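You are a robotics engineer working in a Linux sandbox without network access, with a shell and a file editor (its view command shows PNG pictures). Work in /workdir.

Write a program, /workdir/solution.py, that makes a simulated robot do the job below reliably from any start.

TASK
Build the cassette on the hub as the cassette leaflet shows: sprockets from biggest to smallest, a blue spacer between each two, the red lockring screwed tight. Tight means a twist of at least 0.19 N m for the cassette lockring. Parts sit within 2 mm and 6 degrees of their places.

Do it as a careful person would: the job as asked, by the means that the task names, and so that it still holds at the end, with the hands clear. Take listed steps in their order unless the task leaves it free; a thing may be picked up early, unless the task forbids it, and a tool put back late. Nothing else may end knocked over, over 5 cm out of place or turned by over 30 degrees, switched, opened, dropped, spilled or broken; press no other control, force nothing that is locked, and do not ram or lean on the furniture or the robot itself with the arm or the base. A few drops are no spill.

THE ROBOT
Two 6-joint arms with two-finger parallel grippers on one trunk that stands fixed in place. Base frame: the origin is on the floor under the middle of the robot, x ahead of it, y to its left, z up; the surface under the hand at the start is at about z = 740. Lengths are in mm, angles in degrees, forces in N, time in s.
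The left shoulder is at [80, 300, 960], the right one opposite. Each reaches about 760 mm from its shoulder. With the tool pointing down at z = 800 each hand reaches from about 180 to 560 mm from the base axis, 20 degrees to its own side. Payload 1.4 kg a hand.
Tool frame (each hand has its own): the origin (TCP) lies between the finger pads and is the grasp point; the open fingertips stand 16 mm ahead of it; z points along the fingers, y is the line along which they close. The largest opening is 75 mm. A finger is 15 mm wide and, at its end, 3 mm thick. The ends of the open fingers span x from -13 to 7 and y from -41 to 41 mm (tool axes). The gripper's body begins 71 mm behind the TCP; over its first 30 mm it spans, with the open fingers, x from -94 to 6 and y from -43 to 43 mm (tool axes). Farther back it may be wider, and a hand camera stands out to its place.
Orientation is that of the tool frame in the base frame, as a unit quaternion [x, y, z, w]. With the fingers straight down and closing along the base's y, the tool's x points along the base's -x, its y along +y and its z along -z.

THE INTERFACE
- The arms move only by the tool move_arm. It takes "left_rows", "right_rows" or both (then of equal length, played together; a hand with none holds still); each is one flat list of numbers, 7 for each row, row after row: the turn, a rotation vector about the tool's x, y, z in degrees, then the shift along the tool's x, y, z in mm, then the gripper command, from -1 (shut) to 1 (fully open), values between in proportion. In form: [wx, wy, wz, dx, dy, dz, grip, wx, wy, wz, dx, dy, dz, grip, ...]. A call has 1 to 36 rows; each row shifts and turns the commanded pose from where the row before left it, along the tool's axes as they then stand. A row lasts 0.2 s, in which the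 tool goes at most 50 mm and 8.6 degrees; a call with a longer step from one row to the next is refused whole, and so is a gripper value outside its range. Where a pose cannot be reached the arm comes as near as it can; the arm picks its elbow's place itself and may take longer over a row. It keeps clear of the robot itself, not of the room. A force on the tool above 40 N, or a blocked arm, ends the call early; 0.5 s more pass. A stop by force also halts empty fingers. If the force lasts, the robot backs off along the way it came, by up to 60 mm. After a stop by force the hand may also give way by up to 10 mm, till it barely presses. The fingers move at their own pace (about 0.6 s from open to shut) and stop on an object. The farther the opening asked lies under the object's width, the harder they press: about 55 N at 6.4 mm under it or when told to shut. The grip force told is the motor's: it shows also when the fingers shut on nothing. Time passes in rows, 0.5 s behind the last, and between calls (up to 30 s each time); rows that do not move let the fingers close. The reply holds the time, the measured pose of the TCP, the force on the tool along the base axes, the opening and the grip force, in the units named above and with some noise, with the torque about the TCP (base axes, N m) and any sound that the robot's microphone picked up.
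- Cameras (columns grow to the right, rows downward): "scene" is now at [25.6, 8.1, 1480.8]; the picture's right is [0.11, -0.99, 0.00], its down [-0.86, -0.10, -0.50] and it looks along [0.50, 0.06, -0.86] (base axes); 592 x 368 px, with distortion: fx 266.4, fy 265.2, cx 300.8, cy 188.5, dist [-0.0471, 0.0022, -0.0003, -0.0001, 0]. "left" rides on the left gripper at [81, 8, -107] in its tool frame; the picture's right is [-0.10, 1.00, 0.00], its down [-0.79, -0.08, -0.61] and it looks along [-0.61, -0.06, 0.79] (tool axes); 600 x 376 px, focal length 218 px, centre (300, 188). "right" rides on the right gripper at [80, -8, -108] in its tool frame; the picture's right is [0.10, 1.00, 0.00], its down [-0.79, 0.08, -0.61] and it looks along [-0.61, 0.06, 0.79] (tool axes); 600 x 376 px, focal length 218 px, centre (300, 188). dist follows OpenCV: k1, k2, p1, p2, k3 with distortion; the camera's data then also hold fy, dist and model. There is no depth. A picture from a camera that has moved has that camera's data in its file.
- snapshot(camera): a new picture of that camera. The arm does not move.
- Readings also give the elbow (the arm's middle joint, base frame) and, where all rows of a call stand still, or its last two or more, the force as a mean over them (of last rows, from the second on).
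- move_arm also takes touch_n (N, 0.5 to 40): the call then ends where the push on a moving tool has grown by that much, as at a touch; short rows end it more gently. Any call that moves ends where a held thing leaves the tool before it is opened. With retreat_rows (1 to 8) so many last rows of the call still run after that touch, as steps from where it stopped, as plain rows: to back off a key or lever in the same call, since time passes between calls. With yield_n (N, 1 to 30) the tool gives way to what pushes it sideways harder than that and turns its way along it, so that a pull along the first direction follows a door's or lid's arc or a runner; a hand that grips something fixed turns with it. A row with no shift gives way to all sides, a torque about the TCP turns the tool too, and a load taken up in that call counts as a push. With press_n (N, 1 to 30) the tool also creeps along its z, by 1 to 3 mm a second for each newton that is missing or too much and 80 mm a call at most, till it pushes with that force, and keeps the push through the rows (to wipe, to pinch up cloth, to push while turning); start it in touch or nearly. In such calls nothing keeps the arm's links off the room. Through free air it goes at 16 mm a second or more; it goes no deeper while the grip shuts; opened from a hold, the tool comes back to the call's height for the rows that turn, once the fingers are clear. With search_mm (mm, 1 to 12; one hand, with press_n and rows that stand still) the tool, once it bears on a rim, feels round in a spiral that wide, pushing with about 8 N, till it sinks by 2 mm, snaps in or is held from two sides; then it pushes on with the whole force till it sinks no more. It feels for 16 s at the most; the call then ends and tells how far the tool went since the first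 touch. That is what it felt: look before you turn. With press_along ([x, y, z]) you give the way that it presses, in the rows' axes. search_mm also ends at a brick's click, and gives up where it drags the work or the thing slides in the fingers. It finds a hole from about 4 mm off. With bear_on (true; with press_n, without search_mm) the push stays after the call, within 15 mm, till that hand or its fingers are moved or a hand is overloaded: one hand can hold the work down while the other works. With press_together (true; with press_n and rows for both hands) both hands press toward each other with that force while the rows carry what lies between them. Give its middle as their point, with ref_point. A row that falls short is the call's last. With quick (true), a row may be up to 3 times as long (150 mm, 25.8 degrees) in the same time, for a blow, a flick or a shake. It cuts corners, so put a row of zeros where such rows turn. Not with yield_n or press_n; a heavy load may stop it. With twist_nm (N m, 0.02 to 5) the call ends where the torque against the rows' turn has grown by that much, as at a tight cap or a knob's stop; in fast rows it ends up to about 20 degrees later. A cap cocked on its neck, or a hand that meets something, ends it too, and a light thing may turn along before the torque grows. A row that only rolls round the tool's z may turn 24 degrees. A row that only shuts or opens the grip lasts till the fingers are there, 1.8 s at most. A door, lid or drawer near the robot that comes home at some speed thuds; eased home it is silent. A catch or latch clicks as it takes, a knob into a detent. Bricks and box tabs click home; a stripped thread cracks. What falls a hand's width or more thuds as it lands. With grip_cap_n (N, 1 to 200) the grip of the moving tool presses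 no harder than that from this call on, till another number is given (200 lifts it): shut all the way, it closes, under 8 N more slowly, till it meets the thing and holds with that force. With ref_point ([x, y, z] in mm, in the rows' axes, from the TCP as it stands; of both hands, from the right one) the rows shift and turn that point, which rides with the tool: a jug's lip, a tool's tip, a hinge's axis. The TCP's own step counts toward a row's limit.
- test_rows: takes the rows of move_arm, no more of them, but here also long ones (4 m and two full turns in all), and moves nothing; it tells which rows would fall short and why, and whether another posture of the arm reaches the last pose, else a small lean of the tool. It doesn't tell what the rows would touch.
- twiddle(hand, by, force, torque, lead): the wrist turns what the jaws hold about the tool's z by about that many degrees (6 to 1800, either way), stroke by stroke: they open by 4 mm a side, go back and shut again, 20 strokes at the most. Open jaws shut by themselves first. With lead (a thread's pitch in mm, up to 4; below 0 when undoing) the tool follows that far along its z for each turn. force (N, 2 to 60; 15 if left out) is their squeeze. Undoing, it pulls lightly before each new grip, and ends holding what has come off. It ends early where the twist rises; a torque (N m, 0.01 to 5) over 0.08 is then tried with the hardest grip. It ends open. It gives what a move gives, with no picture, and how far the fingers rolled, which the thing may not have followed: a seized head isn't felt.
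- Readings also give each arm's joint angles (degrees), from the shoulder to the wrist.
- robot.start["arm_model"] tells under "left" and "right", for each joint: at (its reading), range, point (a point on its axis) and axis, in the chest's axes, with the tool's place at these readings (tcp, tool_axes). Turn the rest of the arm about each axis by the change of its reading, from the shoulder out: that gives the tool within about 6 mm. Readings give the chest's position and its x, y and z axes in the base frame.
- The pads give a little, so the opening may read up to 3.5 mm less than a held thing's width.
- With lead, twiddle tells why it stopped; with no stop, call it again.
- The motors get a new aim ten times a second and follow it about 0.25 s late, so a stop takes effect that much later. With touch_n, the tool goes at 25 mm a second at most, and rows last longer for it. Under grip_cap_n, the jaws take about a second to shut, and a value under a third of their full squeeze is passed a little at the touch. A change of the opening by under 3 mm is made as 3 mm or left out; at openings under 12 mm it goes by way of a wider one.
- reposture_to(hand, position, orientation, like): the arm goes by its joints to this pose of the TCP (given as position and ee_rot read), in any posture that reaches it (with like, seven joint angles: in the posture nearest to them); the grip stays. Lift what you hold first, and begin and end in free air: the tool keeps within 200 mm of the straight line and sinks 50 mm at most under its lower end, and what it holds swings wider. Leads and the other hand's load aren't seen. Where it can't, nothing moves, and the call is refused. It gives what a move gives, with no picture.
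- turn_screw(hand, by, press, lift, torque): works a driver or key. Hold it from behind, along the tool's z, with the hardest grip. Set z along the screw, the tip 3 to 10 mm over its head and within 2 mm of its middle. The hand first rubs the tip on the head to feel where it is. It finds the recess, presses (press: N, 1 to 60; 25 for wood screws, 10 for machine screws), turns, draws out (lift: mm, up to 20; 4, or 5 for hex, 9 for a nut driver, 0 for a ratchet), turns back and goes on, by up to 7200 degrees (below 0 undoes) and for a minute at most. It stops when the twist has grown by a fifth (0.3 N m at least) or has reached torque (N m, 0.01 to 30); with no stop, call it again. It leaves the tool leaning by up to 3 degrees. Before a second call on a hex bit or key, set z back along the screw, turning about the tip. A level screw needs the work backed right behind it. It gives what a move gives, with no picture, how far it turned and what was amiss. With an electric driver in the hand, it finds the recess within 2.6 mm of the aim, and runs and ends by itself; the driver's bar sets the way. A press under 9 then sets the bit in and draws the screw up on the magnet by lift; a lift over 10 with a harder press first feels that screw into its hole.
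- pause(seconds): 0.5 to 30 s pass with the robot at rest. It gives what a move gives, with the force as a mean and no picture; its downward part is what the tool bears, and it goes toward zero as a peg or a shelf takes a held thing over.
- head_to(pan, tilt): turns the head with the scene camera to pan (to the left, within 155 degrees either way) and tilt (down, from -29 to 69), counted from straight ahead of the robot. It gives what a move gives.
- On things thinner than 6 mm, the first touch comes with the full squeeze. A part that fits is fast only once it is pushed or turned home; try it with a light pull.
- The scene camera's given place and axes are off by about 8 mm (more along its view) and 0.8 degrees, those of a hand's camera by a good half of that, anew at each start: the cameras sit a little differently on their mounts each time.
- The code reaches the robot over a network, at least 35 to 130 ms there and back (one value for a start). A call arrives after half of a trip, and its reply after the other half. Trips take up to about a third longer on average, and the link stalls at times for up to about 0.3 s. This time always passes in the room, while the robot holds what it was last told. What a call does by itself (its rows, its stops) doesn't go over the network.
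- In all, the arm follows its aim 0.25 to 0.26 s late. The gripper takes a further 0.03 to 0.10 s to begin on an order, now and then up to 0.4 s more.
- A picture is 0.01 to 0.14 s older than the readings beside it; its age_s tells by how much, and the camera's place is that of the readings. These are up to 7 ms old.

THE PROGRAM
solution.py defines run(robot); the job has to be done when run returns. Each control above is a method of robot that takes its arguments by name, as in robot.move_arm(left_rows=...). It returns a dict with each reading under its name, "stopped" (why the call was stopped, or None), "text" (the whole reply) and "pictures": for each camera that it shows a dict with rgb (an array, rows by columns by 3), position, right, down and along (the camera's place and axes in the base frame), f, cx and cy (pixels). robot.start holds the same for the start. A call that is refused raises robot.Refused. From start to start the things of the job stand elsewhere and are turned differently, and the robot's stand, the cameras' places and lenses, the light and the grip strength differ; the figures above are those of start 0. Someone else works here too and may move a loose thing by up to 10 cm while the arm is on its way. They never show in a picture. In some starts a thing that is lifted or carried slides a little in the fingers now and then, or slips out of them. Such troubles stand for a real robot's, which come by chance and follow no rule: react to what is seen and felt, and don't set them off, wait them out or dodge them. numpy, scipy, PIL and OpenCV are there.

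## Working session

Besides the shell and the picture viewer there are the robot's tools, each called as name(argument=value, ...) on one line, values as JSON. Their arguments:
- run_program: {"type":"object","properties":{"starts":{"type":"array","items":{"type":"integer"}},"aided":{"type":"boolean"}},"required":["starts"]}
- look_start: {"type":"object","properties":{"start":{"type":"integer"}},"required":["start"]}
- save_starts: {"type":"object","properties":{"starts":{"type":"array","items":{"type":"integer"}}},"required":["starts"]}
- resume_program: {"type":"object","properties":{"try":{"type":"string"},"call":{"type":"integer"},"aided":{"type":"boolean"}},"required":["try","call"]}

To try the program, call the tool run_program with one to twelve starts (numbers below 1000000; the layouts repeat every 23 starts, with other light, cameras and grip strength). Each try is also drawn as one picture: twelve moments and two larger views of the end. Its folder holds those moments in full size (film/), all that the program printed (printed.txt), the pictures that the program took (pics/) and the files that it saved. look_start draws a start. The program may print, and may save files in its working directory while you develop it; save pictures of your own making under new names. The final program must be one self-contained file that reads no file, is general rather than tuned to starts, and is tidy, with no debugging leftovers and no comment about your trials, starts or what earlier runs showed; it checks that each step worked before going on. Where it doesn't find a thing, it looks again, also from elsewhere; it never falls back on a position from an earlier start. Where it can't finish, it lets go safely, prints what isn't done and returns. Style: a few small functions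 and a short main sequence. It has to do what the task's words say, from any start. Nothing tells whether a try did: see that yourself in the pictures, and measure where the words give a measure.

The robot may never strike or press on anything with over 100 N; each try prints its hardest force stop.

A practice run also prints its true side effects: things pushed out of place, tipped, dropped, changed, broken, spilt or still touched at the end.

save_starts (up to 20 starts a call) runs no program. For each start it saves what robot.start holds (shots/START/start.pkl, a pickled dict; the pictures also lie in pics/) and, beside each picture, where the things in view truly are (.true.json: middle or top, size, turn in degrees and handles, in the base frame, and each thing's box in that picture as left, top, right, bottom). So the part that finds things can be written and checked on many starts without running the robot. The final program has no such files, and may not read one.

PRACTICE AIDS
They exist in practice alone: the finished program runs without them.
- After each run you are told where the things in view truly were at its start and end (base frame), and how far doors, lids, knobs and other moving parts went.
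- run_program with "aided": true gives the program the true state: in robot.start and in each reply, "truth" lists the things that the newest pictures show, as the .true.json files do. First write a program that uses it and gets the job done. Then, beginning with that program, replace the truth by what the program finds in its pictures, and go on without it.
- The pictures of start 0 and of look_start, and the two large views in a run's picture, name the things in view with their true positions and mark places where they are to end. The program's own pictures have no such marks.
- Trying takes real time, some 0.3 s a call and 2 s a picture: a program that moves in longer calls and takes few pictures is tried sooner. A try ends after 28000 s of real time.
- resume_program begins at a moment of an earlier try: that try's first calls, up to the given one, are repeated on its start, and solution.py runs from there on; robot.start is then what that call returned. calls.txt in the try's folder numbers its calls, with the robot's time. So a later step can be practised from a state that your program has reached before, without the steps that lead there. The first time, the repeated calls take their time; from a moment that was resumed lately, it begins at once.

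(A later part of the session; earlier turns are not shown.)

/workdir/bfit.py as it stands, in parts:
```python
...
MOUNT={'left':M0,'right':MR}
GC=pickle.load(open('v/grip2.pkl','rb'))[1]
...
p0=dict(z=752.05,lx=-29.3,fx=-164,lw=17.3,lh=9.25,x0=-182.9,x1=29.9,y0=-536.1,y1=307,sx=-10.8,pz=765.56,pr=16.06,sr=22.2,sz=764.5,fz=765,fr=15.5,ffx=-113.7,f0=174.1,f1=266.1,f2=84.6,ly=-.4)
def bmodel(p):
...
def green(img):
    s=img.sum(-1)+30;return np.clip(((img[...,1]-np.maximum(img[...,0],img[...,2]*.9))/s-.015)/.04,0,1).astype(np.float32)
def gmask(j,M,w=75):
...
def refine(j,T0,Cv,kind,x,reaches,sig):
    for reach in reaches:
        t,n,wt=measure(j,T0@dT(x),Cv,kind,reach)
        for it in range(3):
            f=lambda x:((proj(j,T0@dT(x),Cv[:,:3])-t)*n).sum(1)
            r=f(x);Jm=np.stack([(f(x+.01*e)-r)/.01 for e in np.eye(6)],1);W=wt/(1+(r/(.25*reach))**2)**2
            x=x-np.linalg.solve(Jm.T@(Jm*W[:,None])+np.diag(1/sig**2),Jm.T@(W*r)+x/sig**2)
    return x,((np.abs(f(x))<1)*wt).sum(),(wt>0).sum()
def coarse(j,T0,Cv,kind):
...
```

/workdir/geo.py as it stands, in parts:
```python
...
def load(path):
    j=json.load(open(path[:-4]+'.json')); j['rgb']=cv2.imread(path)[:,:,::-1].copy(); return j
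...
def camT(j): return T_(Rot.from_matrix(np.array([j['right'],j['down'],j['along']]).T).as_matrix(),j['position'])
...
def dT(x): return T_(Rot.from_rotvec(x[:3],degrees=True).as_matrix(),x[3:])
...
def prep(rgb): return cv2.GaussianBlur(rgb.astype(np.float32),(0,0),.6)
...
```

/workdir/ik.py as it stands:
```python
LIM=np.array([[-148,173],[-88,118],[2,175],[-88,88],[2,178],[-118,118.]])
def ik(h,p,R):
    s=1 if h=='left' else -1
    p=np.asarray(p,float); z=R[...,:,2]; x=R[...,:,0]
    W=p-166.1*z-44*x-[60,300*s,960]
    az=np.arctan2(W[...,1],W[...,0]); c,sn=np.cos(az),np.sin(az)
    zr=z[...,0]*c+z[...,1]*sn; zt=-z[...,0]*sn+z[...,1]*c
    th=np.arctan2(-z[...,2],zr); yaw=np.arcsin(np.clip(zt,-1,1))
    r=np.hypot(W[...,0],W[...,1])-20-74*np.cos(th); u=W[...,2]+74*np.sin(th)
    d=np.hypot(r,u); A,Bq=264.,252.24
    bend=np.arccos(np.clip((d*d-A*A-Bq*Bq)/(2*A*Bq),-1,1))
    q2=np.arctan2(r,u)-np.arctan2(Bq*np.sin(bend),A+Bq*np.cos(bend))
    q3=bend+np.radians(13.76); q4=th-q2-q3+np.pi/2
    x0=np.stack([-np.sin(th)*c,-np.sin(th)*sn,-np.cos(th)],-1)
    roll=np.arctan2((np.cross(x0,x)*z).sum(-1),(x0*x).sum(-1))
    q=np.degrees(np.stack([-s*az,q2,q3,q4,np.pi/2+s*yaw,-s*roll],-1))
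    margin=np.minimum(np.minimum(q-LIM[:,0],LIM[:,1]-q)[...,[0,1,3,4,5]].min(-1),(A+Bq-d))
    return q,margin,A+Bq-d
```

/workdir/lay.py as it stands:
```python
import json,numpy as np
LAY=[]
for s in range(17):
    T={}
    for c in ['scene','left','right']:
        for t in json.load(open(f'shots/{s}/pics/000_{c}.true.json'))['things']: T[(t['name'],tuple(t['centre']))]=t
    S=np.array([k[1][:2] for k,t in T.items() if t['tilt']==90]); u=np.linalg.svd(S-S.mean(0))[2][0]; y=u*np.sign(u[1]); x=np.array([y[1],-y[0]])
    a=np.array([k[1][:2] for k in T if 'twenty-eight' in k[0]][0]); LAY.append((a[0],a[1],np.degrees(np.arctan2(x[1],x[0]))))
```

View /workdir/v/a.png

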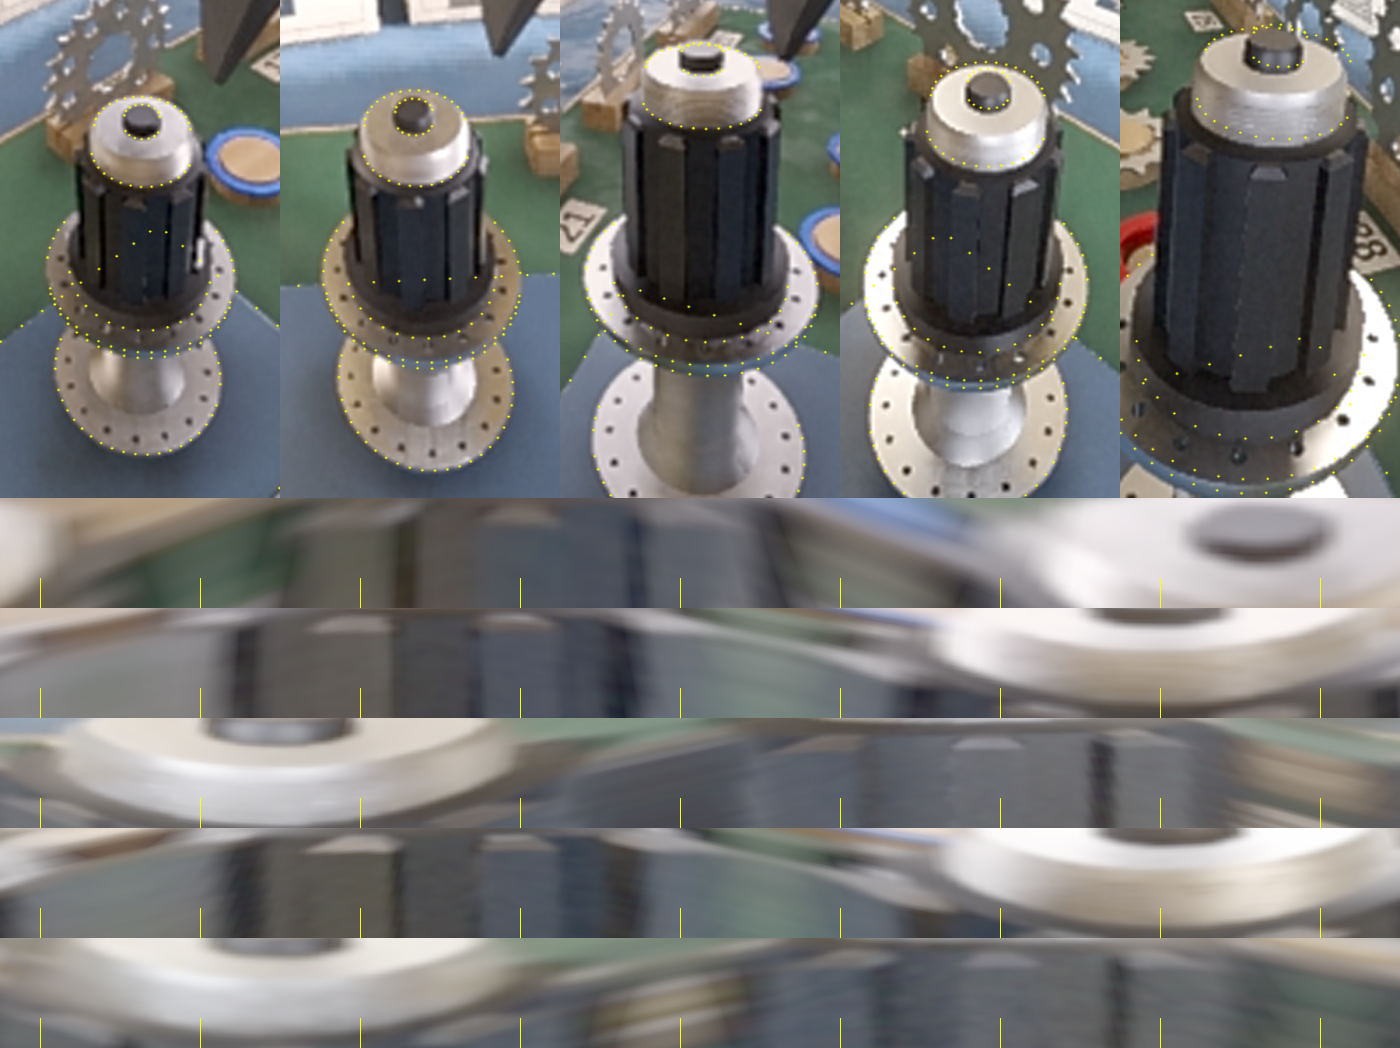

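View /workdir/start0/pics/000_scene.png

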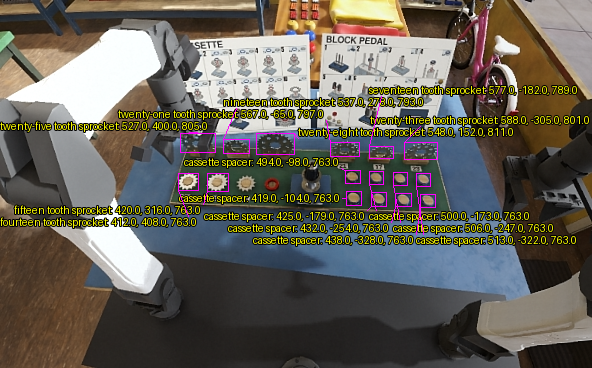

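```bash
cd /workdir && rm v/bdata.pkl v/bdata2.pkl
mkdir -p src && cat > src/a_kin.py <<'E'
import cv2
import numpy as np
from scipy.spatial.transform import Rotation

X, Y, Z = np.eye(3)


# ---------------------------------------------------------------- frames

def turn(vector):
    """The 4x4 frame turned by a rotation vector in degrees."""
    frame = np.eye(4)
    frame[:3, :3] = cv2.Rodrigues(np.radians(np.asarray(vector, float)))[0]
    return frame


def shift(x, y, z):
    frame = np.eye(4)
    frame[:3, 3] = x, y, z
    return frame


def nudge(six):
    return shift(*six[3:]) @ turn(six[:3])


def difference(a, b):
    """The turn and the shift that lead from frame a to frame b, in a's axes."""
    step = inv(a) @ b
    return np.r_[Rotation.from_matrix(step[:3, :3]).as_rotvec(degrees=True), step[:3, 3]]


inv, norm = np.linalg.inv, np.linalg.norm

# ---------------------------------------------------------------- arm kinematics

SIDE = {"left": 1, "right": -1}
LINKS = [(Z, (20, 0, 0)), (Y, (0, 0, 264)), (Y, (0, 0, 252.24)), (Y, (0, 0, 74)), (-X, (0, 0, 0)), (Z, (44, 0, 166.1))]
LIMITS = np.array([[-140, 140], [-88, 118], [0, 161], [-74.2, 101.8], [-88, 88], [-118, 118]])


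def chain(hand, joints):
    """The frame in front of each joint, and last the tool's."""
    frames = [shift(60, 300 * SIDE[hand], 960)]
    for angle, (axis, link) in zip(joints, LINKS):
        frames.append(frames[-1] @ turn(axis * angle) @ shift(*link))
    return frames


def joints_for(hand, tool):
    """The joint angles for a tool frame; the elbow's is negative by the missing reach."""
    wrist = (tool @ [-44, 0, -166.1, 1])[:3] - [60, 300 * SIDE[hand], 960]
    swing = np.arctan2(wrist[1], wrist[0])
    axes = (turn(-Z * np.degrees(swing)) @ tool)[:3, :3]
    dip = np.arctan2(-axes[2, 2], axes[0, 2])
    out, up = norm(wrist[:2]) - 20 - 74 * np.cos(dip), wrist[2] + 74 * np.sin(dip)
    upper, fore, span = 264, 252.24, np.hypot(out, up)
    elbow = np.arccos(np.clip((span ** 2 - upper ** 2 - fore ** 2) / (2 * upper * fore), -1, 1))
    shoulder = np.arctan2(out, up) - np.arctan2(fore * np.sin(elbow), upper + fore * np.cos(elbow))
    level = np.array([-np.sin(dip), 0, -np.cos(dip)])
    roll = np.arctan2(-level @ axes[:, 1], level @ axes[:, 0])
    joints = np.degrees([swing, shoulder, elbow, dip + np.pi / 2 - shoulder - elbow, np.arcsin(axes[1, 2]), roll])
    joints[2] -= max(0, span - upper - fore)
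    return joints


def read_tool(reply, hand):
    frame = shift(*reply[hand + "_position"])
    frame[:3, :3] = Rotation.from_quat(reply[hand + "_ee_rot"]).as_matrix()
    return frame
E
cat > e4.py <<'E'
import pickle
def run(robot):
    T={t['name']:np.array(t['centre']) for t in robot.start['truth']}
    a=T['twenty-eight tooth sprocket'];y=a-T['twenty-one tooth sprocket'];yaw=np.degrees(np.arctan2(-y[0],y[1]))
    B=shift(a[0],a[1],0)@turn(Z*yaw);h='left';log=[];S={'cmd':read_tool(robot.start,h)}
    def play(Q,tag,snap=False):
        rows=[]
        for q in Q:
            t=chain(h,q)[-1];rows+=list(difference(S['cmd'],t))+[1.];S['cmd']=t
        r=robot.move_arm(**{h+'_rows':[float(v) for v in rows]})
        log.append((tag,Q[-1],joints_for(h,read_tool(r,h)),dict(r),robot.snapshot(camera=h)['pictures'][h] if snap else None))
    q0=joints_for(h,S['cmd']);q1=joints_for(h,B@shift(-130,90,830)@turn(Y*160))
    play(list(np.linspace(q0,q1,14)),'go',True)
    for k,v in enumerate(np.r_[np.arange(0,2,.25),np.arange(2,-2,-.25),np.arange(-2,2.1,.25)]): play([q1+v],'tri',k%2==0)
    for k in range(3): r=robot.pause(seconds=3);log.append(('pause',q1+v,joints_for(h,read_tool(r,h)),dict(r),None))
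    rng=np.random.default_rng(0)
    for hold,n,amp in((1,12,2.),(2,8,1.5),(1,24,2.)):
        for k in range(4):
            play([q1+rng.choice([-1.5,1.5],6)],'away')
            play([q1+amp*(1-i/n)*(-1)**(i+k)*np.array([1,1,-1,1,1,1]) for i in range(n+1) for _ in range(hold)],f'dith{hold},{n}',True)
    pickle.dump((log,B),open('log.pkl','wb'))
E
cat src/a_kin.py e4.py > solution.py; python3 -c "
exec(open('src/a_kin.py').read())
q=np.array([10,20,60,50,20,-30.]);print(joints_for('left',chain('left',q)[-1]))
print(joints_for('left',read_tool({'left_position':[338.8, 296.4, 995.5],'left_ee_rot':[0.001, 1.0, 0.002, 0.008]},'left')))"
```

```text
[ 10.  20.  60.  50.  20. -30.]
[-0.77868181 10.3187158  75.92120566 92.84631999  0.24069105 -0.66217096]
```

run_program(starts=[0,4,6], aided=true)

```text
start 0: the program ran to its end; ended at 112 s after 103 calls; force stops 0; side effects: none; picture: runs/007_start0/film.png
truly, at the start (base frame, mm): twenty-eight tooth sprocket middle [548.0, 152.0, 811.0], turned -85.0 degrees; cassette spacer middle [494.0, -98.0, 763.0], turned -85.0 degrees; twenty-five tooth sprocket middle [527.0, 400.0, 805.0], turned -85.0 degrees; cassette spacer middle [500.0, -173.0, 763.0], turned -85.0 degrees; twenty-three tooth sprocket middle [588.0, -305.0, 801.0], turned -85.0 degrees; cassette spacer middle [506.0, -247.0, 763.0], turned -85.0 degrees; twenty-one tooth sprocket middle [567.0, -65.0, 797.0], turned -85.0 degrees; cassette spacer middle [513.0, -322.0, 763.0], turned -85.0 degrees; nineteen tooth sprocket middle [537.0, 278.0, 793.0], turned -85.0 degrees; cassette spacer middle [419.0, -104.0, 763.0], turned -85.0 degrees; seventeen tooth sprocket middle [577.0, -182.0, 789.0], turned -85.0 degrees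; cassette spacer middle [425.0, -179.0, 763.0], turned -85.0 degrees; fifteen tooth sprocket middle [420.0, 316.0, 763.0], turned 20.0 degrees; cassette spacer middle [432.0, -254.0, 763.0], turned -85.0 degrees; fourteen tooth sprocket middle [412.0, 408.0, 763.0], turned 13.0 degrees; cassette spacer middle [438.0, -328.0, 763.0], turned -85.0 degrees
truly, at the end (base frame, mm): twenty-eight tooth sprocket middle [548.0, 152.0, 811.0], turned -85.0 degrees; cassette spacer middle [494.0, -98.0, 763.0], turned -85.0 degrees; twenty-five tooth sprocket middle [527.0, 400.0, 805.0], turned -85.0 degrees; cassette spacer middle [500.0, -173.0, 763.0], turned -85.0 degrees; twenty-three tooth sprocket middle [588.0, -305.0, 801.0], turned -85.0 degrees; cassette spacer middle [506.0, -247.0, 763.0], turned -85.0 degrees; twenty-one tooth sprocket middle [567.0, -65.0, 797.0], turned -85.0 degrees; cassette spacer middle [513.0, -322.0, 763.0], turned -85.0 degrees; nineteen tooth sprocket middle [537.0, 278.0, 793.0], turned -85.0 degrees; cassette spacer middle [419.0, -104.0, 763.0], turned -85.0 degrees; seventeen tooth sprocket middle [577.0, -182.0, 789.0], turned -85.0 degrees; cassette spacer middle [425.0, -179.0, 763.0], turned -85.0 degrees; fifteen tooth sprocket middle [420.0, 316.0, 763.0], turned 20.0 degrees; cassette spacer middle [432.0, -254.0, 763.0], turned -85.0 degrees; fourteen tooth sprocket middle [412.0, 408.0, 763.0], turned 13.0 degrees; cassette spacer middle [438.0, -328.0, 763.0], turned -85.0 degrees

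start 4: the program ran to its end; ended at 112 s after 103 calls; force stops 0; side effects: none; picture: runs/007_start4/film.png
truly, at the start (base frame, mm): twenty-eight tooth sprocket middle [558.0, 98.0, 811.0], turned -92.0 degrees; cassette spacer middle [473.0, -144.0, 763.0], turned -92.0 degrees; twenty-five tooth sprocket middle [566.0, 346.0, 805.0], turned -92.0 degrees; cassette spacer middle [471.0, -219.0, 763.0], turned -92.0 degrees; twenty-three tooth sprocket middle [542.0, -361.0, 801.0], turned -92.0 degrees; cassette spacer middle [468.0, -294.0, 763.0], turned -92.0 degrees; twenty-one tooth sprocket middle [550.0, -120.0, 797.0], turned -92.0 degrees; cassette spacer middle [465.0, -369.0, 763.0], turned -92.0 degrees; nineteen tooth sprocket middle [562.0, 224.0, 793.0], turned -92.0 degrees; cassette spacer middle [398.0, -141.0, 763.0], turned -92.0 degrees; seventeen tooth sprocket middle [546.0, -238.0, 789.0], turned -92.0 degrees; cassette spacer middle [396.0, -216.0, 763.0], turned -92.0 degrees; fifteen tooth sprocket middle [450.0, 276.0, 763.0], turned 13.0 degrees; cassette spacer middle [393.0, -291.0, 763.0], turned -92.0 degrees; fourteen tooth sprocket middle [453.0, 368.0, 763.0], turned 6.0 degrees; cassette spacer middle [390.0, -366.0, 763.0], turned -92.0 degrees
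truly, at the end (base frame, mm): twenty-eight tooth sprocket middle [558.0, 98.0, 811.0], turned -92.0 degrees; cassette spacer middle [473.0, -144.0, 763.0], turned -92.0 degrees; twenty-five tooth sprocket middle [566.0, 346.0, 805.0], turned -92.0 degrees; cassette spacer middle [471.0, -219.0, 763.0], turned -92.0 degrees; twenty-three tooth sprocket middle [542.0, -361.0, 801.0], turned -92.0 degrees; cassette spacer middle [468.0, -294.0, 763.0], turned -92.0 degrees; twenty-one tooth sprocket middle [550.0, -120.0, 797.0], turned -92.0 degrees; cassette spacer middle [465.0, -369.0, 763.0], turned -92.0 degrees; nineteen tooth sprocket middle [562.0, 224.0, 793.0], turned -92.0 degrees; cassette spacer middle [398.0, -141.0, 763.0], turned -92.0 degrees; seventeen tooth sprocket middle [546.0, -238.0, 789.0], turned -92.0 degrees; cassette spacer middle [396.0, -216.0, 763.0], turned -92.0 degrees; fifteen tooth sprocket middle [450.0, 276.0, 763.0], turned 13.0 degrees; cassette spacer middle [393.0, -291.0, 763.0], turned -92.0 degrees; fourteen tooth sprocket middle [453.0, 368.0, 763.0], turned 6.0 degrees; cassette spacer middle [390.0, -366.0, 763.0], turned -92.0 degrees

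start 6: the program ran to its end; ended at 113 s after 103 calls; force stops 0; side effects: none; picture: runs/007_start6/film.png
truly, at the start (base frame, mm): twenty-eight tooth sprocket middle [554.0, 53.0, 811.0], turned -96.0 degrees; cassette spacer middle [452.0, -182.0, 763.0], turned -96.0 degrees; twenty-five tooth sprocket middle [582.0, 299.0, 805.0], turned -96.0 degrees; cassette spacer middle [443.0, -256.0, 763.0], turned -96.0 degrees; twenty-three tooth sprocket middle [503.0, -403.0, 801.0], turned -96.0 degrees; cassette spacer middle [435.0, -331.0, 763.0], turned -96.0 degrees; twenty-one tooth sprocket middle [530.0, -164.0, 797.0], turned -96.0 degrees; cassette spacer middle [427.0, -405.0, 763.0], turned -96.0 degrees; nineteen tooth sprocket middle [568.0, 178.0, 793.0], turned -96.0 degrees; cassette spacer middle [377.0, -174.0, 763.0], turned -96.0 degrees; seventeen tooth sprocket middle [517.0, -281.0, 789.0], turned -96.0 degrees; cassette spacer middle [369.0, -248.0, 763.0], turned -96.0 degrees; fifteen tooth sprocket middle [460.0, 238.0, 763.0], turned 9.0 degrees; cassette spacer middle [360.0, -323.0, 763.0], turned -96.0 degrees; fourteen tooth sprocket middle [471.0, 330.0, 763.0], turned 2.0 degrees; cassette spacer middle [352.0, -397.0, 763.0], turned -96.0 degrees
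truly, at the end (base frame, mm): twenty-eight tooth sprocket middle [554.0, 53.0, 811.0], turned -96.0 degrees; cassette spacer middle [452.0, -182.0, 763.0], turned -96.0 degrees; twenty-five tooth sprocket middle [582.0, 299.0, 805.0], turned -96.0 degrees; cassette spacer middle [443.0, -256.0, 763.0], turned -96.0 degrees; twenty-three tooth sprocket middle [503.0, -403.0, 801.0], turned -96.0 degrees; cassette spacer middle [435.0, -331.0, 763.0], turned -96.0 degrees; twenty-one tooth sprocket middle [530.0, -164.0, 797.0], turned -96.0 degrees; cassette spacer middle [427.0, -405.0, 763.0], turned -96.0 degrees; nineteen tooth sprocket middle [568.0, 178.0, 793.0], turned -96.0 degrees; cassette spacer middle [377.0, -174.0, 763.0], turned -96.0 degrees; seventeen tooth sprocket middle [517.0, -281.0, 789.0], turned -96.0 degrees; cassette spacer middle [369.0, -248.0, 763.0], turned -96.0 degrees; fifteen tooth sprocket middle [460.0, 238.0, 763.0], turned 9.0 degrees; cassette spacer middle [360.0, -323.0, 763.0], turned -96.0 degrees; fourteen tooth sprocket middle [471.0, 330.0, 763.0], turned 2.0 degrees; cassette spacer middle [352.0, -397.0, 763.0], turned -96.0 degrees
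```

```bash
cd /workdir && cat > t8.py <<'E'
from bfit import *
exec(open('src/a_kin.py').read())
p=np.array(list(p0.values()),float);Cv,kind=bmodel(p)
for s in(0,6):
    log,B=pickle.load(open(f'runs/007_start{s}/log.pkl','rb'));q1=log[0][1];x=None;h='left';d0=None
    for tag,c,q,r,j in log:
        ex=''
        if j:
            M=MOUNT[h]@dT(GC[2*s]);Tt=camT(j)@inv(MOUNT[h]);j['img']=prep(j['rgb']);j['green']=green(j['img']);j['mask']=gmask(j,M);T0=inv(B)@Tt@M
            x,sc,nn=max([refine(j,T0,Cv,kind,x,(8,5,4,3,2,1.5),np.array([4,4,3,15,15,15.])) for x in (coarse(j,T0,Cv,kind) if x is None else [x])],key=lambda r:r[1])
            Tr=B@T0@dT(x)@inv(M);d=np.r_[joints_for(h,Tr)-q,Tr[:3,3]-Tt[:3,3]];d0=d if d0 is None else d0;ex=(d-d0).round(1)
        if j or tag=='pause':print(tag,(c-q1)[0].round(2),(q-q1).round(2),ex,np.round(r['left_contact_force']).astype(int) if s==0 else '')
print(r)
E
python3 t8.py
```

```text
go 0.0 [ 0.19 -0.45 -0.8   1.   -0.32  0.26] [0. 0. 0. 0. 0. 0. 0. 0. 0.] [ 2 -1  1]
tri 0.0 [ 0.12 -0.41 -0.84  1.   -0.3   0.2 ] [ 0.1  0.  -0.1  0.1 -0.   0.   0.  -0.   0.2] [1 0 2]
tri 0.5 [0.35 0.02 0.01 0.52 0.05 0.21] [-0.2  0.  -0.1  0.2 -0.1  0.  -0.1 -1.8  0.5] [-1  0  2]
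tri 1.0 [0.71 0.63 0.48 0.74 0.56 0.59] [-0.5  0.1 -0.3  0.3  0.2 -0.4  0.1 -3.3  1.1] [ 1 -2  2]
tri 1.5 [1.17 1.25 1.22 1.1  1.34 0.84] [-0.4  0.1 -0.5  0.5  0.1 -0.3  0.  -3.6  1.7] [-4  1  2]
tri 2.0 [1.69 1.42 1.71 1.55 1.75 1.36] [-0.5  0.  -0.4  0.5  0.1 -0.4  0.1 -3.6  2.3] [ 1 -2  2]
tri 1.5 [1.39 1.48 1.75 1.58 1.76 1.39] [-0.2  0.  -0.3  0.4  0.1 -0.4  0.3 -2.   2. ] [-3  1  0]
tri 1.0 [1.12 1.38 1.33 1.46 1.39 1.12] [-0.2  0.1 -0.3  0.4  0.2 -0.3  0.1 -1.3  1.2] [ 2  0 -2]
tri 0.5 [0.73 1.32 0.94 1.05 0.74 0.91] [-0.3  0.2 -0.4  0.5  0.3 -0.5 -0.2 -1.6  0.9] [ 1  1 -2]
tri 0.0 [0.17 1.21 0.22 0.59 0.15 0.45] [-0.2  0.2 -0.3  0.4  0.3 -0.3 -0.2 -0.8  0.1] [ 1  1 -2]
tri -0.5 [-0.4   0.38 -0.01 -0.47 -0.18 -0.19] [-0.3  0.   0.1 -0.2  0.3 -0.2 -0.2 -1.1 -1. ] [ 1 -1  0]
tri -1.0 [-0.75  0.01 -0.56 -0.45 -0.91 -0.4 ] [-0.2  0.1  0.1 -0.2  0.4 -0.3  0.2 -0.5 -1.5] [-1  1 -3]
tri -1.5 [-1.24 -0.55 -1.26 -1.03 -1.42 -0.92] [-0.2  0.   0.3 -0.4  0.4 -0.2 -0.2 -0.2 -2.1] [ 1  0 -2]
tri -2.0 [-1.88 -1.18 -1.48 -1.76 -1.79 -1.59] [-0.2  0.1  0.2 -0.2  0.4 -0.1 -0.1  0.1 -2.4] [-2  1 -2]
tri -1.5 [-1.53 -1.16 -1.45 -1.8  -1.75 -1.58] [-0.3  0.2 -0.2  0.2  0.1 -0.1 -0.2 -1.7 -1.7] [ 0 -1  2]
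tri -1.0 [-1.22 -1.21 -1.15 -1.63 -1.61 -1.37] [-0.5  0.2 -0.4  0.4  0.2 -0.3 -0.1 -2.7 -1.2] [ 1 -1  1]
tri -0.5 [-0.86 -0.89 -0.68 -0.62 -0.81 -1.03] [-0.5  0.1 -0.  -0.1  0.3 -0.4 -0.2 -3.1 -1.1] [ 2 -2  1]
tri 0.0 [-0.14 -0.36 -0.17 -0.12 -0.42 -0.31] [-0.5  0.1 -0.4  0.4  0.3 -0.5 -0.2 -3.   0.1] [ 2 -2  1]
tri 0.5 [ 0.19 -0.02  0.35 -0.1   0.2  -0.02] [-0.5  0.1 -0.3  0.3  0.2 -0.4 -0.2 -3.4  0.8] [ 0 -2  2]
tri 1.0 [0.78 0.55 0.58 0.39 0.66 0.35] [-0.5  0.  -0.3  0.3  0.1 -0.3 -0.  -3.3  1.1] [-1  0  0]
tri 1.5 [1.34 1.25 1.17 0.92 0.95 1.21] [-0.5  0.1 -0.5  0.5  0.  -0.4 -0.1 -3.6  1.9] [-3  0  1]
tri 2.0 [1.89 1.79 1.62 1.56 1.51 1.62] [-0.6 -0.  -0.4  0.5  0.1 -0.5  0.2 -4.1  2.5] [-1  0  2]
pause 2.0 [1.89 1.77 1.61 1.58 1.51 1.62]  [-1  0  2]
pause 2.0 [1.89 1.77 1.61 1.58 1.51 1.62]  [0 0 2]
pause 2.0 [1.89 1.77 1.61 1.58 1.51 1.62]  [-1 -1  2]
dith1,12 0.0 [-0.1   0.38 -0.27 -0.08 -0.15 -0.13] [-0.3  0.1 -0.3  0.3  0.2 -0.2 -0.  -2.   0. ] [ 1  0 -1]
dith1,12 0.0 [-0.12  0.18  0.11  0.07 -0.23 -0.18] [-0.2  0.1 -0.3  0.4  0.1 -0.2 -0.1 -1.4 -0. ] [ 2 -1  0]
dith1,12 0.0 [ 0.06  0.39 -0.12 -0.02 -0.15  0.02] [-0.2  0.2 -0.4  0.4  0.2 -0.3 -0.1 -1.2  0.1] [1 0 0]
dith1,12 0.0 [-0.04  0.34  0.12 -0.33 -0.2  -0.08] [-0.4  0.2 -0.4  0.5  0.2 -0.3 -0.2 -2.4  0.2] [-2  0 -1]
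dith2,8 0.0 [-0.02  0.12  0.07 -0.03 -0.08 -0.15] [-0.3  0.1 -0.1  0.2  0.1 -0.1 -0.2 -2.2  0.4] [-1  0  0]
dith2,8 0.0 [-0.11  0.14  0.31  0.16 -0.2  -0.05] [-0.3  0.  -0.1  0.2  0.2 -0.3 -0.3 -2.   0.3] [-2  0 -1]
dith2,8 0.0 [-0.03 -0.16  0.37 -0.29 -0.06  0.08] [-0.3  0.2 -0.4  0.4  0.3 -0.4  0.  -1.7  0. ] [-1  0  1]
dith2,8 0.0 [ 0.04  0.12  0.05  0.19 -0.17 -0.  ] [-0.2  0.1 -0.3  0.3  0.2 -0.3 -0.1 -1.5  0.1] [2 0 0]
dith1,24 0.0 [ 0.09  0.15  0.13 -0.03 -0.18  0.16] [-0.3  0.1 -0.1  0.2  0.1 -0.2 -0.1 -1.6  0. ] [-4  1  0]
dith1,24 0.0 [-0.12  0.21 -0.02  0.07 -0.13  0.08] [-0.4  0.2 -0.3  0.3  0.2 -0.3 -0.4 -2.3 -0. ] [ 0  0 -2]
dith1,24 0.0 [-0.15  0.1  -0.05 -0.11 -0.   -0.14] [-0.1  0.1 -0.3  0.5  0.2 -0.2  0.2 -0.8  0.1] [ 0  1 -1]
dith1,24 0.0 [-0.09 -0.08  0.08  0.15 -0.09  0.  ] [-0.2  0.1 -0.2  0.2  0.1 -0.1 -0.2 -1.5  0. ] [0 0 0]
go 0.0 [-0.26 -0.95 -0.03  0.18 -0.27 -0.41] [0. 0. 0. 0. 0. 0. 0. 0. 0.] 
tri 0.0 [-0.2  -0.78 -0.3   0.52 -0.37 -0.38] [-0.3 -0.1  0.2 -0.3  0.3 -0.3 -0.4 -1.6  0.1] 
tri 0.5 [ 0.18 -0.13  0.24  0.45  0.05  0.25] [-0.1 -0.2  0.3 -0.3  0.2 -0.1 -0.1 -1.1  0. ] 
tri 1.0 [0.82 0.19 0.69 0.77 0.49 0.66] [-0.1 -0.1  0.2 -0.3  0.1 -0.2  0.3 -0.9 -0. ] 
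tri 1.5 [1.4  0.7  1.46 1.04 0.76 1.43] [-0.1 -0.1  0.2 -0.3  0.1 -0.3  0.5 -1.1 -0.3] 
tri 2.0 [1.85 1.34 1.63 1.63 1.42 1.76] [-0.2 -0.1  0.1 -0.3  0.1 -0.4  0.5 -1.5 -0.3] 
tri 1.5 [1.65 1.28 1.7  1.49 1.38 1.68] [-0.1 -0.   0.1 -0.2  0.2 -0.3  0.8  0.2 -0.1] 
tri 1.0 [1.29 1.31 1.18 1.33 1.2  1.34] [ 0.  -0.1  0.2 -0.3  0.2 -0.3  1.   0.9 -0.5] 
tri 0.5 [0.79 1.19 0.85 0.77 0.61 0.7 ] [ 0.2 -0.   0.2 -0.3  0.2 -0.1  0.8  1.8 -0.4] 
tri 0.0 [ 0.19  1.12  0.04  0.55  0.21 -0.02] [ 0.  -0.1  0.4 -0.7  0.5 -0.2  0.8  0.8 -1.1] 
tri -0.5 [-0.28  0.51 -0.43 -0.07 -0.07 -0.31] [-0.  -0.   0.4 -0.6  0.4 -0.2  0.3  0.6 -1. ] 
tri -1.0 [-0.82  0.05 -0.8  -0.4  -0.61 -0.67] [-0.1 -0.2  0.6 -0.7  0.5 -0.3  0.2  0.4 -0.6] 
tri -1.5 [-1.34 -0.73 -0.97 -1.19 -1.26 -1.22] [ 0.2 -0.   0.1 -0.1  0.3 -0.   0.2  1.5 -0.1] 
tri -2.0 [-1.82 -1.18 -2.03 -1.5  -1.73 -1.83] [ 0.3 -0.   0.  -0.1  0.2  0.   0.4  2.3 -0.4] 
tri -1.5 [-1.51 -1.26 -1.84 -1.36 -1.81 -1.66] [-0.1  0.   0.  -0.   0.3 -0.1 -0.4 -0.3 -0. ] 
tri -1.0 [-1.41 -1.15 -1.65 -1.17 -1.45 -1.39] [-0.1 -0.1  0.1 -0.1  0.1 -0.1 -0.2 -0.9  0.2] 
tri -0.5 [-0.77 -1.22 -0.77 -0.97 -1.18 -0.87] [-0.1 -0.1  0.2 -0.2  0.2 -0.1 -0.5 -0.9  0.4] 
tri 0.0 [-0.31 -0.72 -0.05 -0.55 -0.37 -0.21] [-0.2 -0.1  0.1 -0.1  0.3 -0.4 -0.2 -1.3  0.8] 
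tri 0.5 [0.12 0.04 0.14 0.16 0.14 0.22] [-0.4 -0.2  0.5 -0.7  0.4 -0.5 -0.  -2.  -0.5] 
tri 1.0 [0.63 0.1  0.65 0.55 0.48 0.84] [-0.1 -0.1  0.2 -0.3  0.1 -0.2  0.3 -1.2  0.2] 
tri 1.5 [1.25 0.72 1.4  1.1  0.8  1.28] [-0.3 -0.1  0.2 -0.3  0.3 -0.4  0.5 -1.7 -0.1] 
tri 2.0 [1.63 1.26 1.87 1.76 1.61 1.78] [-0.2 -0.   0.1 -0.2  0.  -0.4  0.6 -1.6 -0.1] 
pause 2.0 [1.68 1.23 1.91 1.71 1.48 1.82]  
pause 2.0 [1.68 1.23 1.91 1.71 1.48 1.82]  
pause 2.0 [1.68 1.23 1.91 1.71 1.48 1.82]  
dith1,12 0.0 [-0.2   0.41  0.08  0.13 -0.11  0.07] [-0.  -0.1  0.2 -0.3  0.3 -0.3  0.3 -0.2 -0.3] 
dith1,12 0.0 [-0.1   0.31 -0.55 -0.05  0.08 -0.1 ] [-0.  -0.1  0.2 -0.2  0.2 -0.2  0.2 -0.4  0.2] 
dith1,12 0.0 [ 0.05  0.19  0.33 -0.37 -0.09 -0.12] [-0.1 -0.   0.2 -0.3  0.3 -0.2  0.4 -0.3 -0.3] 
dith1,12 0.0 [-0.04  0.19  0.03 -0.16  0.07 -0.05] [-0.1 -0.   0.2 -0.2  0.3 -0.3  0.3 -0.6 -0.3] 
dith2,8 0.0 [ 0.01 -0.03  0.45 -0.16 -0.15  0.06] [ 0.  -0.   0.1 -0.1  0.2 -0.2  0.2  0.2 -0.1] 
dith2,8 0.0 [-0.    0.17 -0.1   0.24  0.04 -0.39] [ 0.  -0.   0.1 -0.2  0.3 -0.1  0.5  0.5 -0.3] 
dith2,8 0.0 [ 0.02  0.16  0.02 -0.02 -0.08 -0.14] [-0.  -0.1  0.3 -0.3  0.4 -0.3  0.2  0.1 -0.1] 
dith2,8 0.0 [-0.02 -0.06  0.31  0.11 -0.16 -0.09] [-0.1 -0.   0.1 -0.1  0.3 -0.2  0.4 -0.2 -0.2] 
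dith1,24 0.0 [-0.01 -0.06  0.3  -0.21 -0.03 -0.15] [-0.2 -0.1  0.4 -0.6  0.5 -0.4  0.4  0.1 -0.4] 
dith1,24 0.0 [ 0.03  0.08  0.3  -0.22 -0.06 -0.25] [-0.1 -0.   0.1 -0.1  0.2 -0.2 -0.  -0.8 -0.2] 
dith1,24 0.0 [-0.01 -0.09  0.34 -0.06  0.04 -0.16] [-0.2 -0.   0.3 -0.4  0.5 -0.3  0.2 -0.4 -0.6] 
dith1,24 0.0 [ 0.09 -0.09 -0.02  0.03 -0.03 -0.05] [-0.  -0.1  0.2 -0.2  0.3 -0.3  0.2  0.1 -0.1] 
{'stopped': None, 'text': "time: 112.6\nleft_position: [435.1, 157.1, 830.7]\nleft_ee_rot: [0.053, 0.983, -0.01, 0.174]\nleft_contact_force: [1.3, -0.7, 0.9]\nleft_ft_torque: [0.01, 0.04, -0.04]\nleft_gripper_width: 75.0\nleft_gripper_force: 0.1\nleft_joint angles: [21.4, 27.3, 0.0, 105.6, 27.7, 95.1, 14.4]\nleft_elbow: [190.9, 248.0, 1195.1]\nright_position: [272.7, -450.0, 992.9]\nright_ee_rot: [0.002, 1.0, -0.005, 0.002]\nright_contact_force: [-0.4, 0.6, -0.9]\nright_ft_torque: [0.05, -0.03, 0.0]\nright_gripper_width: 75.0\nright_gripper_force: 0.1\nright_joint angles: [-30.1, 5.0, 0.0, 96.4, 78.1, 90.4, -29.9]\nright_elbow: [97.1, -322.0, 1223.0]\nleft joints allow a turn about the tool's z of: [140.0, -100.0]\nchest position: [0.1, -0.2, 960.2]\nchest axes: [[1.0, 0.0, 0.0], [0.0, 1.0, 0.0], [0.0, 0.0, 1.0]]\nhead pan, tilt: [-6.6, 56.9]", 'time': 112.6, 'left_position': [435.1, 157.1, 830.7], 'left_ee_rot': [0.053, 0.983, -0.01, 0.174], 'left_contact_force': [1.3, -0.7, 0.9], 'left_ft_torque': [0.01, 0.04, -0.04], 'left_gripper_width': 75.0, 'left_gripper_force': 0.1, 'left_joint angles': [21.4, 27.3, 0.0, 105.6, 27.7, 95.1, 14.4], 'left_elbow': [190.9, 248.0, 1195.1], 'right_position': [272.7, -450.0, 992.9], 'right_ee_rot': [0.002, 1.0, -0.005, 0.002], 'right_contact_force': [-0.4, 0.6, -0.9], 'right_ft_torque': [0.05, -0.03, 0.0], 'right_gripper_width': 75.0, 'right_gripper_force':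 0.1, 'right_joint angles': [-30.1, 5.0, 0.0, 96.4, 78.1, 90.4, -29.9], 'right_elbow': [97.1, -322.0, 1223.0], "left joints allow a turn about the tool's z of": [140.0, -100.0], 'chest position': [0.1, -0.2, 960.2], 'chest axes': [[1.0, 0.0, 0.0], [0.0, 1.0, 0.0], [0.0, 0.0, 1.0]], 'head pan, tilt': [-6.6, 56.9], 'truth': [{'name': 'twenty-eight tooth sprocket', 'centre': [554.0, 53.0, 811.0], 'size': [119.0, 119.0, 2.0], 'yaw': -96.0, 'tilt': 90, 'foot_top_z': [745.0, 877.0]}, {'name': 'cassette spacer', 'centre': [452.0, -182.0, 763.0], 'size': [43.0, 43.0, 3.0], 'yaw': -96.0, 'tilt': 0, 'foot_top_z': [762.0, 765.0]}, {'name': 'twenty-five tooth sprocket', 'centre': [582.0, 299.0, 805.0], 'size': [107.0, 107.0, 2.0], 'yaw': -96.0, 'tilt': 90, 'foot_top_z': [746.0, 864.0]}, {'name': 'cassette spacer', 'centre': [443.0, -256.0, 763.0], 'size': [43.0, 43.0, 3.0], 'yaw': -96.0, 'tilt': 0, 'foot_top_z': [762.0, 765.0]}, {'name': 'twenty-three tooth sprocket', 'centre': [503.0, -403.0, 801.0], 'size': [99.0, 99.0, 2.0], 'yaw': -96.0, 'tilt': 90, 'foot_top_z': [746.0, 856.0]}, {'name': 'cassette spacer', 'centre': [435.0, -331.0, 763.0], 'size': [43.0, 43.0, 3.0], 'yaw': -96.0, 'tilt': 0, 'foot_top_z': [762.0, 765.0]}, {'name': 'twenty-one tooth sprocket', 'centre': [530.0, -164.0, 797.0], 'size': [91.0, 91.0, 2.0], 'yaw': -96.0, 'tilt': 90, 'foot_top_z': [747.0, 847.0]}, {'name': 'cassette spacer', 'centre': [427.0, -405.0, 763.0], 'size': [43.0, 43.0, 3.0], 'yaw': -96.0, 'tilt': 0, 'foot_top_z': [762.0, 765.0]}, {'name': 'nineteen tooth sprocket', 'centre': [568.0, 178.0, 793.0], 'size': [82.0, 83.0, 2.0], 'yaw': -96.0, 'tilt': 90, 'foot_top_z': [747.0, 839.0]}, {'name': 'cassette spacer', 'centre': [377.0, -174.0, 763.0], 'size': [43.0, 43.0, 3.0], 'yaw': -96.0, 'tilt': 0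, 'foot_top_z': [762.0, 765.0]}, {'name': 'seventeen tooth sprocket', 'centre': [517.0, -281.0, 789.0], 'size': [74.0, 75.0, 2.0], 'yaw': -96.0, 'tilt': 90, 'foot_top_z': [748.0, 830.0]}, {'name': 'cassette spacer', 'centre': [369.0, -248.0, 763.0], 'size': [43.0, 43.0, 3.0], 'yaw': -96.0, 'tilt': 0, 'foot_top_z': [762.0, 765.0]}, {'name': 'fifteen tooth sprocket', 'centre': [460.0, 238.0, 763.0], 'size': [66.0, 67.0, 2.0], 'yaw': 9.0, 'tilt': 0, 'foot_top_z': [762.0, 764.0]}, {'name': 'cassette spacer', 'centre': [360.0, -323.0, 763.0], 'size': [43.0, 43.0, 3.0], 'yaw': -96.0, 'tilt': 0, 'foot_top_z': [762.0, 765.0]}, {'name': 'fourteen tooth sprocket', 'centre': [471.0, 330.0, 763.0], 'size': [62.0, 63.0, 2.0], 'yaw': 2.0, 'tilt': 0, 'foot_top_z': [762.0, 764.0]}, {'name': 'cassette spacer', 'centre': [352.0, -397.0, 763.0], 'size': [43.0, 43.0, 3.0], 'yaw': -96.0, 'tilt': 0, 'foot_top_z': [762.0, 765.0]}], 'pictures': {}}
```

```bash
cd /workdir && cat > e4.py <<'E'
import pickle
def run(robot):
    T={t['name']:np.array(t['centre']) for t in robot.start['truth']}
    a=T['twenty-eight tooth sprocket'];y=a-T['twenty-one tooth sprocket'];yaw=np.degrees(np.arctan2(-y[0],y[1]))
    B=shift(a[0],a[1],0)@turn(Z*yaw);h='left';log=[];S={'cmd':read_tool(robot.start,h)}
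    def play(Q,tag,**kw):
        rows=[]
        for t in Q:
            rows+=list(difference(S['cmd'],t).round(6))+[1.];S['cmd']=t
        r=robot.move_arm(**{h+'_rows':[float(v) for v in rows]},**kw);r=dict(r);r.pop('truth',0)
        log.append((tag,Q[-1],read_tool(r,h),r))
    q0=joints_for(h,S['cmd']);T1=B@shift(-130,90,830)@turn(Y*160);q1=joints_for(h,T1)
    play([chain(h,q)[-1] for q in np.linspace(q0,q1,14)],'go')
    for k in range(8): play([T1],'zero')
    for k in range(4): play([T1]*5,'zero5')
    for k in range(8): play([shift(0,0,.01*(k%2+1))@T1],'tiny')
    for ax,nm in((X,'x'),(Y,'y'),(-Z,'z')):
        for k in range(20): play([shift(*ax*.5)@S['cmd']],nm)
        for k in range(4): play([shift(*ax*-.25*(i+1))@S['cmd'] for i in range(12)],nm+'slow')
    for k in range(4): play([shift(0,0,-1*(i+1))@S['cmd'] for i in range(4)],'touch',touch_n=5)
    for k in range(4): play([shift(0,0,1*(i+1))@S['cmd'] for i in range(4)],'yield',yield_n=10)
    pickle.dump((log,B),open('log.pkl','wb'))
E
cat src/a_kin.py e4.py > solution.py
cat > t8.py <<'E'
from base import *
exec(open('src/a_kin.py').read())
log,B=pickle.load(open(f'runs/008_start0/log.pkl','rb'));p=log[0][1][:3,3]
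for tag,c,t,r in log: print(tag,(c[:3,3]-p).round(1),(t[:3,3]-p).round(1),np.delete(r['left_joint angles'],2))
E
```

```text
(no output)
```

run_program(starts=[0], aided=true)

```text
start 0: the program ran to its end; ended at 118 s after 101 calls; force stops 0; side effects: none; picture: runs/008_start0/film.png
truly, at the start (base frame, mm): twenty-eight tooth sprocket middle [548.0, 152.0, 811.0], turned -85.0 degrees; cassette spacer middle [494.0, -98.0, 763.0], turned -85.0 degrees; twenty-five tooth sprocket middle [527.0, 400.0, 805.0], turned -85.0 degrees; cassette spacer middle [500.0, -173.0, 763.0], turned -85.0 degrees; twenty-three tooth sprocket middle [588.0, -305.0, 801.0], turned -85.0 degrees; cassette spacer middle [506.0, -247.0, 763.0], turned -85.0 degrees; twenty-one tooth sprocket middle [567.0, -65.0, 797.0], turned -85.0 degrees; cassette spacer middle [513.0, -322.0, 763.0], turned -85.0 degrees; nineteen tooth sprocket middle [537.0, 278.0, 793.0], turned -85.0 degrees; cassette spacer middle [419.0, -104.0, 763.0], turned -85.0 degrees; seventeen tooth sprocket middle [577.0, -182.0, 789.0], turned -85.0 degrees; cassette spacer middle [425.0, -179.0, 763.0], turned -85.0 degrees; fifteen tooth sprocket middle [420.0, 316.0, 763.0], turned 20.0 degrees; cassette spacer middle [432.0, -254.0, 763.0], turned -85.0 degrees; fourteen tooth sprocket middle [412.0, 408.0, 763.0], turned 13.0 degrees; cassette spacer middle [438.0, -328.0, 763.0], turned -85.0 degrees
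truly, at the end (base frame, mm): twenty-eight tooth sprocket middle [548.0, 152.0, 811.0], turned -85.0 degrees; cassette spacer middle [494.0, -98.0, 763.0], turned -85.0 degrees; twenty-five tooth sprocket middle [527.0, 400.0, 805.0], turned -85.0 degrees; cassette spacer middle [500.0, -173.0, 763.0], turned -85.0 degrees; twenty-three tooth sprocket middle [588.0, -305.0, 801.0], turned -85.0 degrees; cassette spacer middle [506.0, -247.0, 763.0], turned -85.0 degrees; twenty-one tooth sprocket middle [567.0, -65.0, 797.0], turned -85.0 degrees; cassette spacer middle [513.0, -322.0, 763.0], turned -85.0 degrees; nineteen tooth sprocket middle [537.0, 278.0, 793.0], turned -85.0 degrees; cassette spacer middle [419.0, -104.0, 763.0], turned -85.0 degrees; seventeen tooth sprocket middle [577.0, -182.0, 789.0], turned -85.0 degrees; cassette spacer middle [425.0, -179.0, 763.0], turned -85.0 degrees; fifteen tooth sprocket middle [420.0, 316.0, 763.0], turned 20.0 degrees; cassette spacer middle [432.0, -254.0, 763.0], turned -85.0 degrees; fourteen tooth sprocket middle [412.0, 408.0, 763.0], turned 13.0 degrees; cassette spacer middle [438.0, -328.0, 763.0], turned -85.0 degrees
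```

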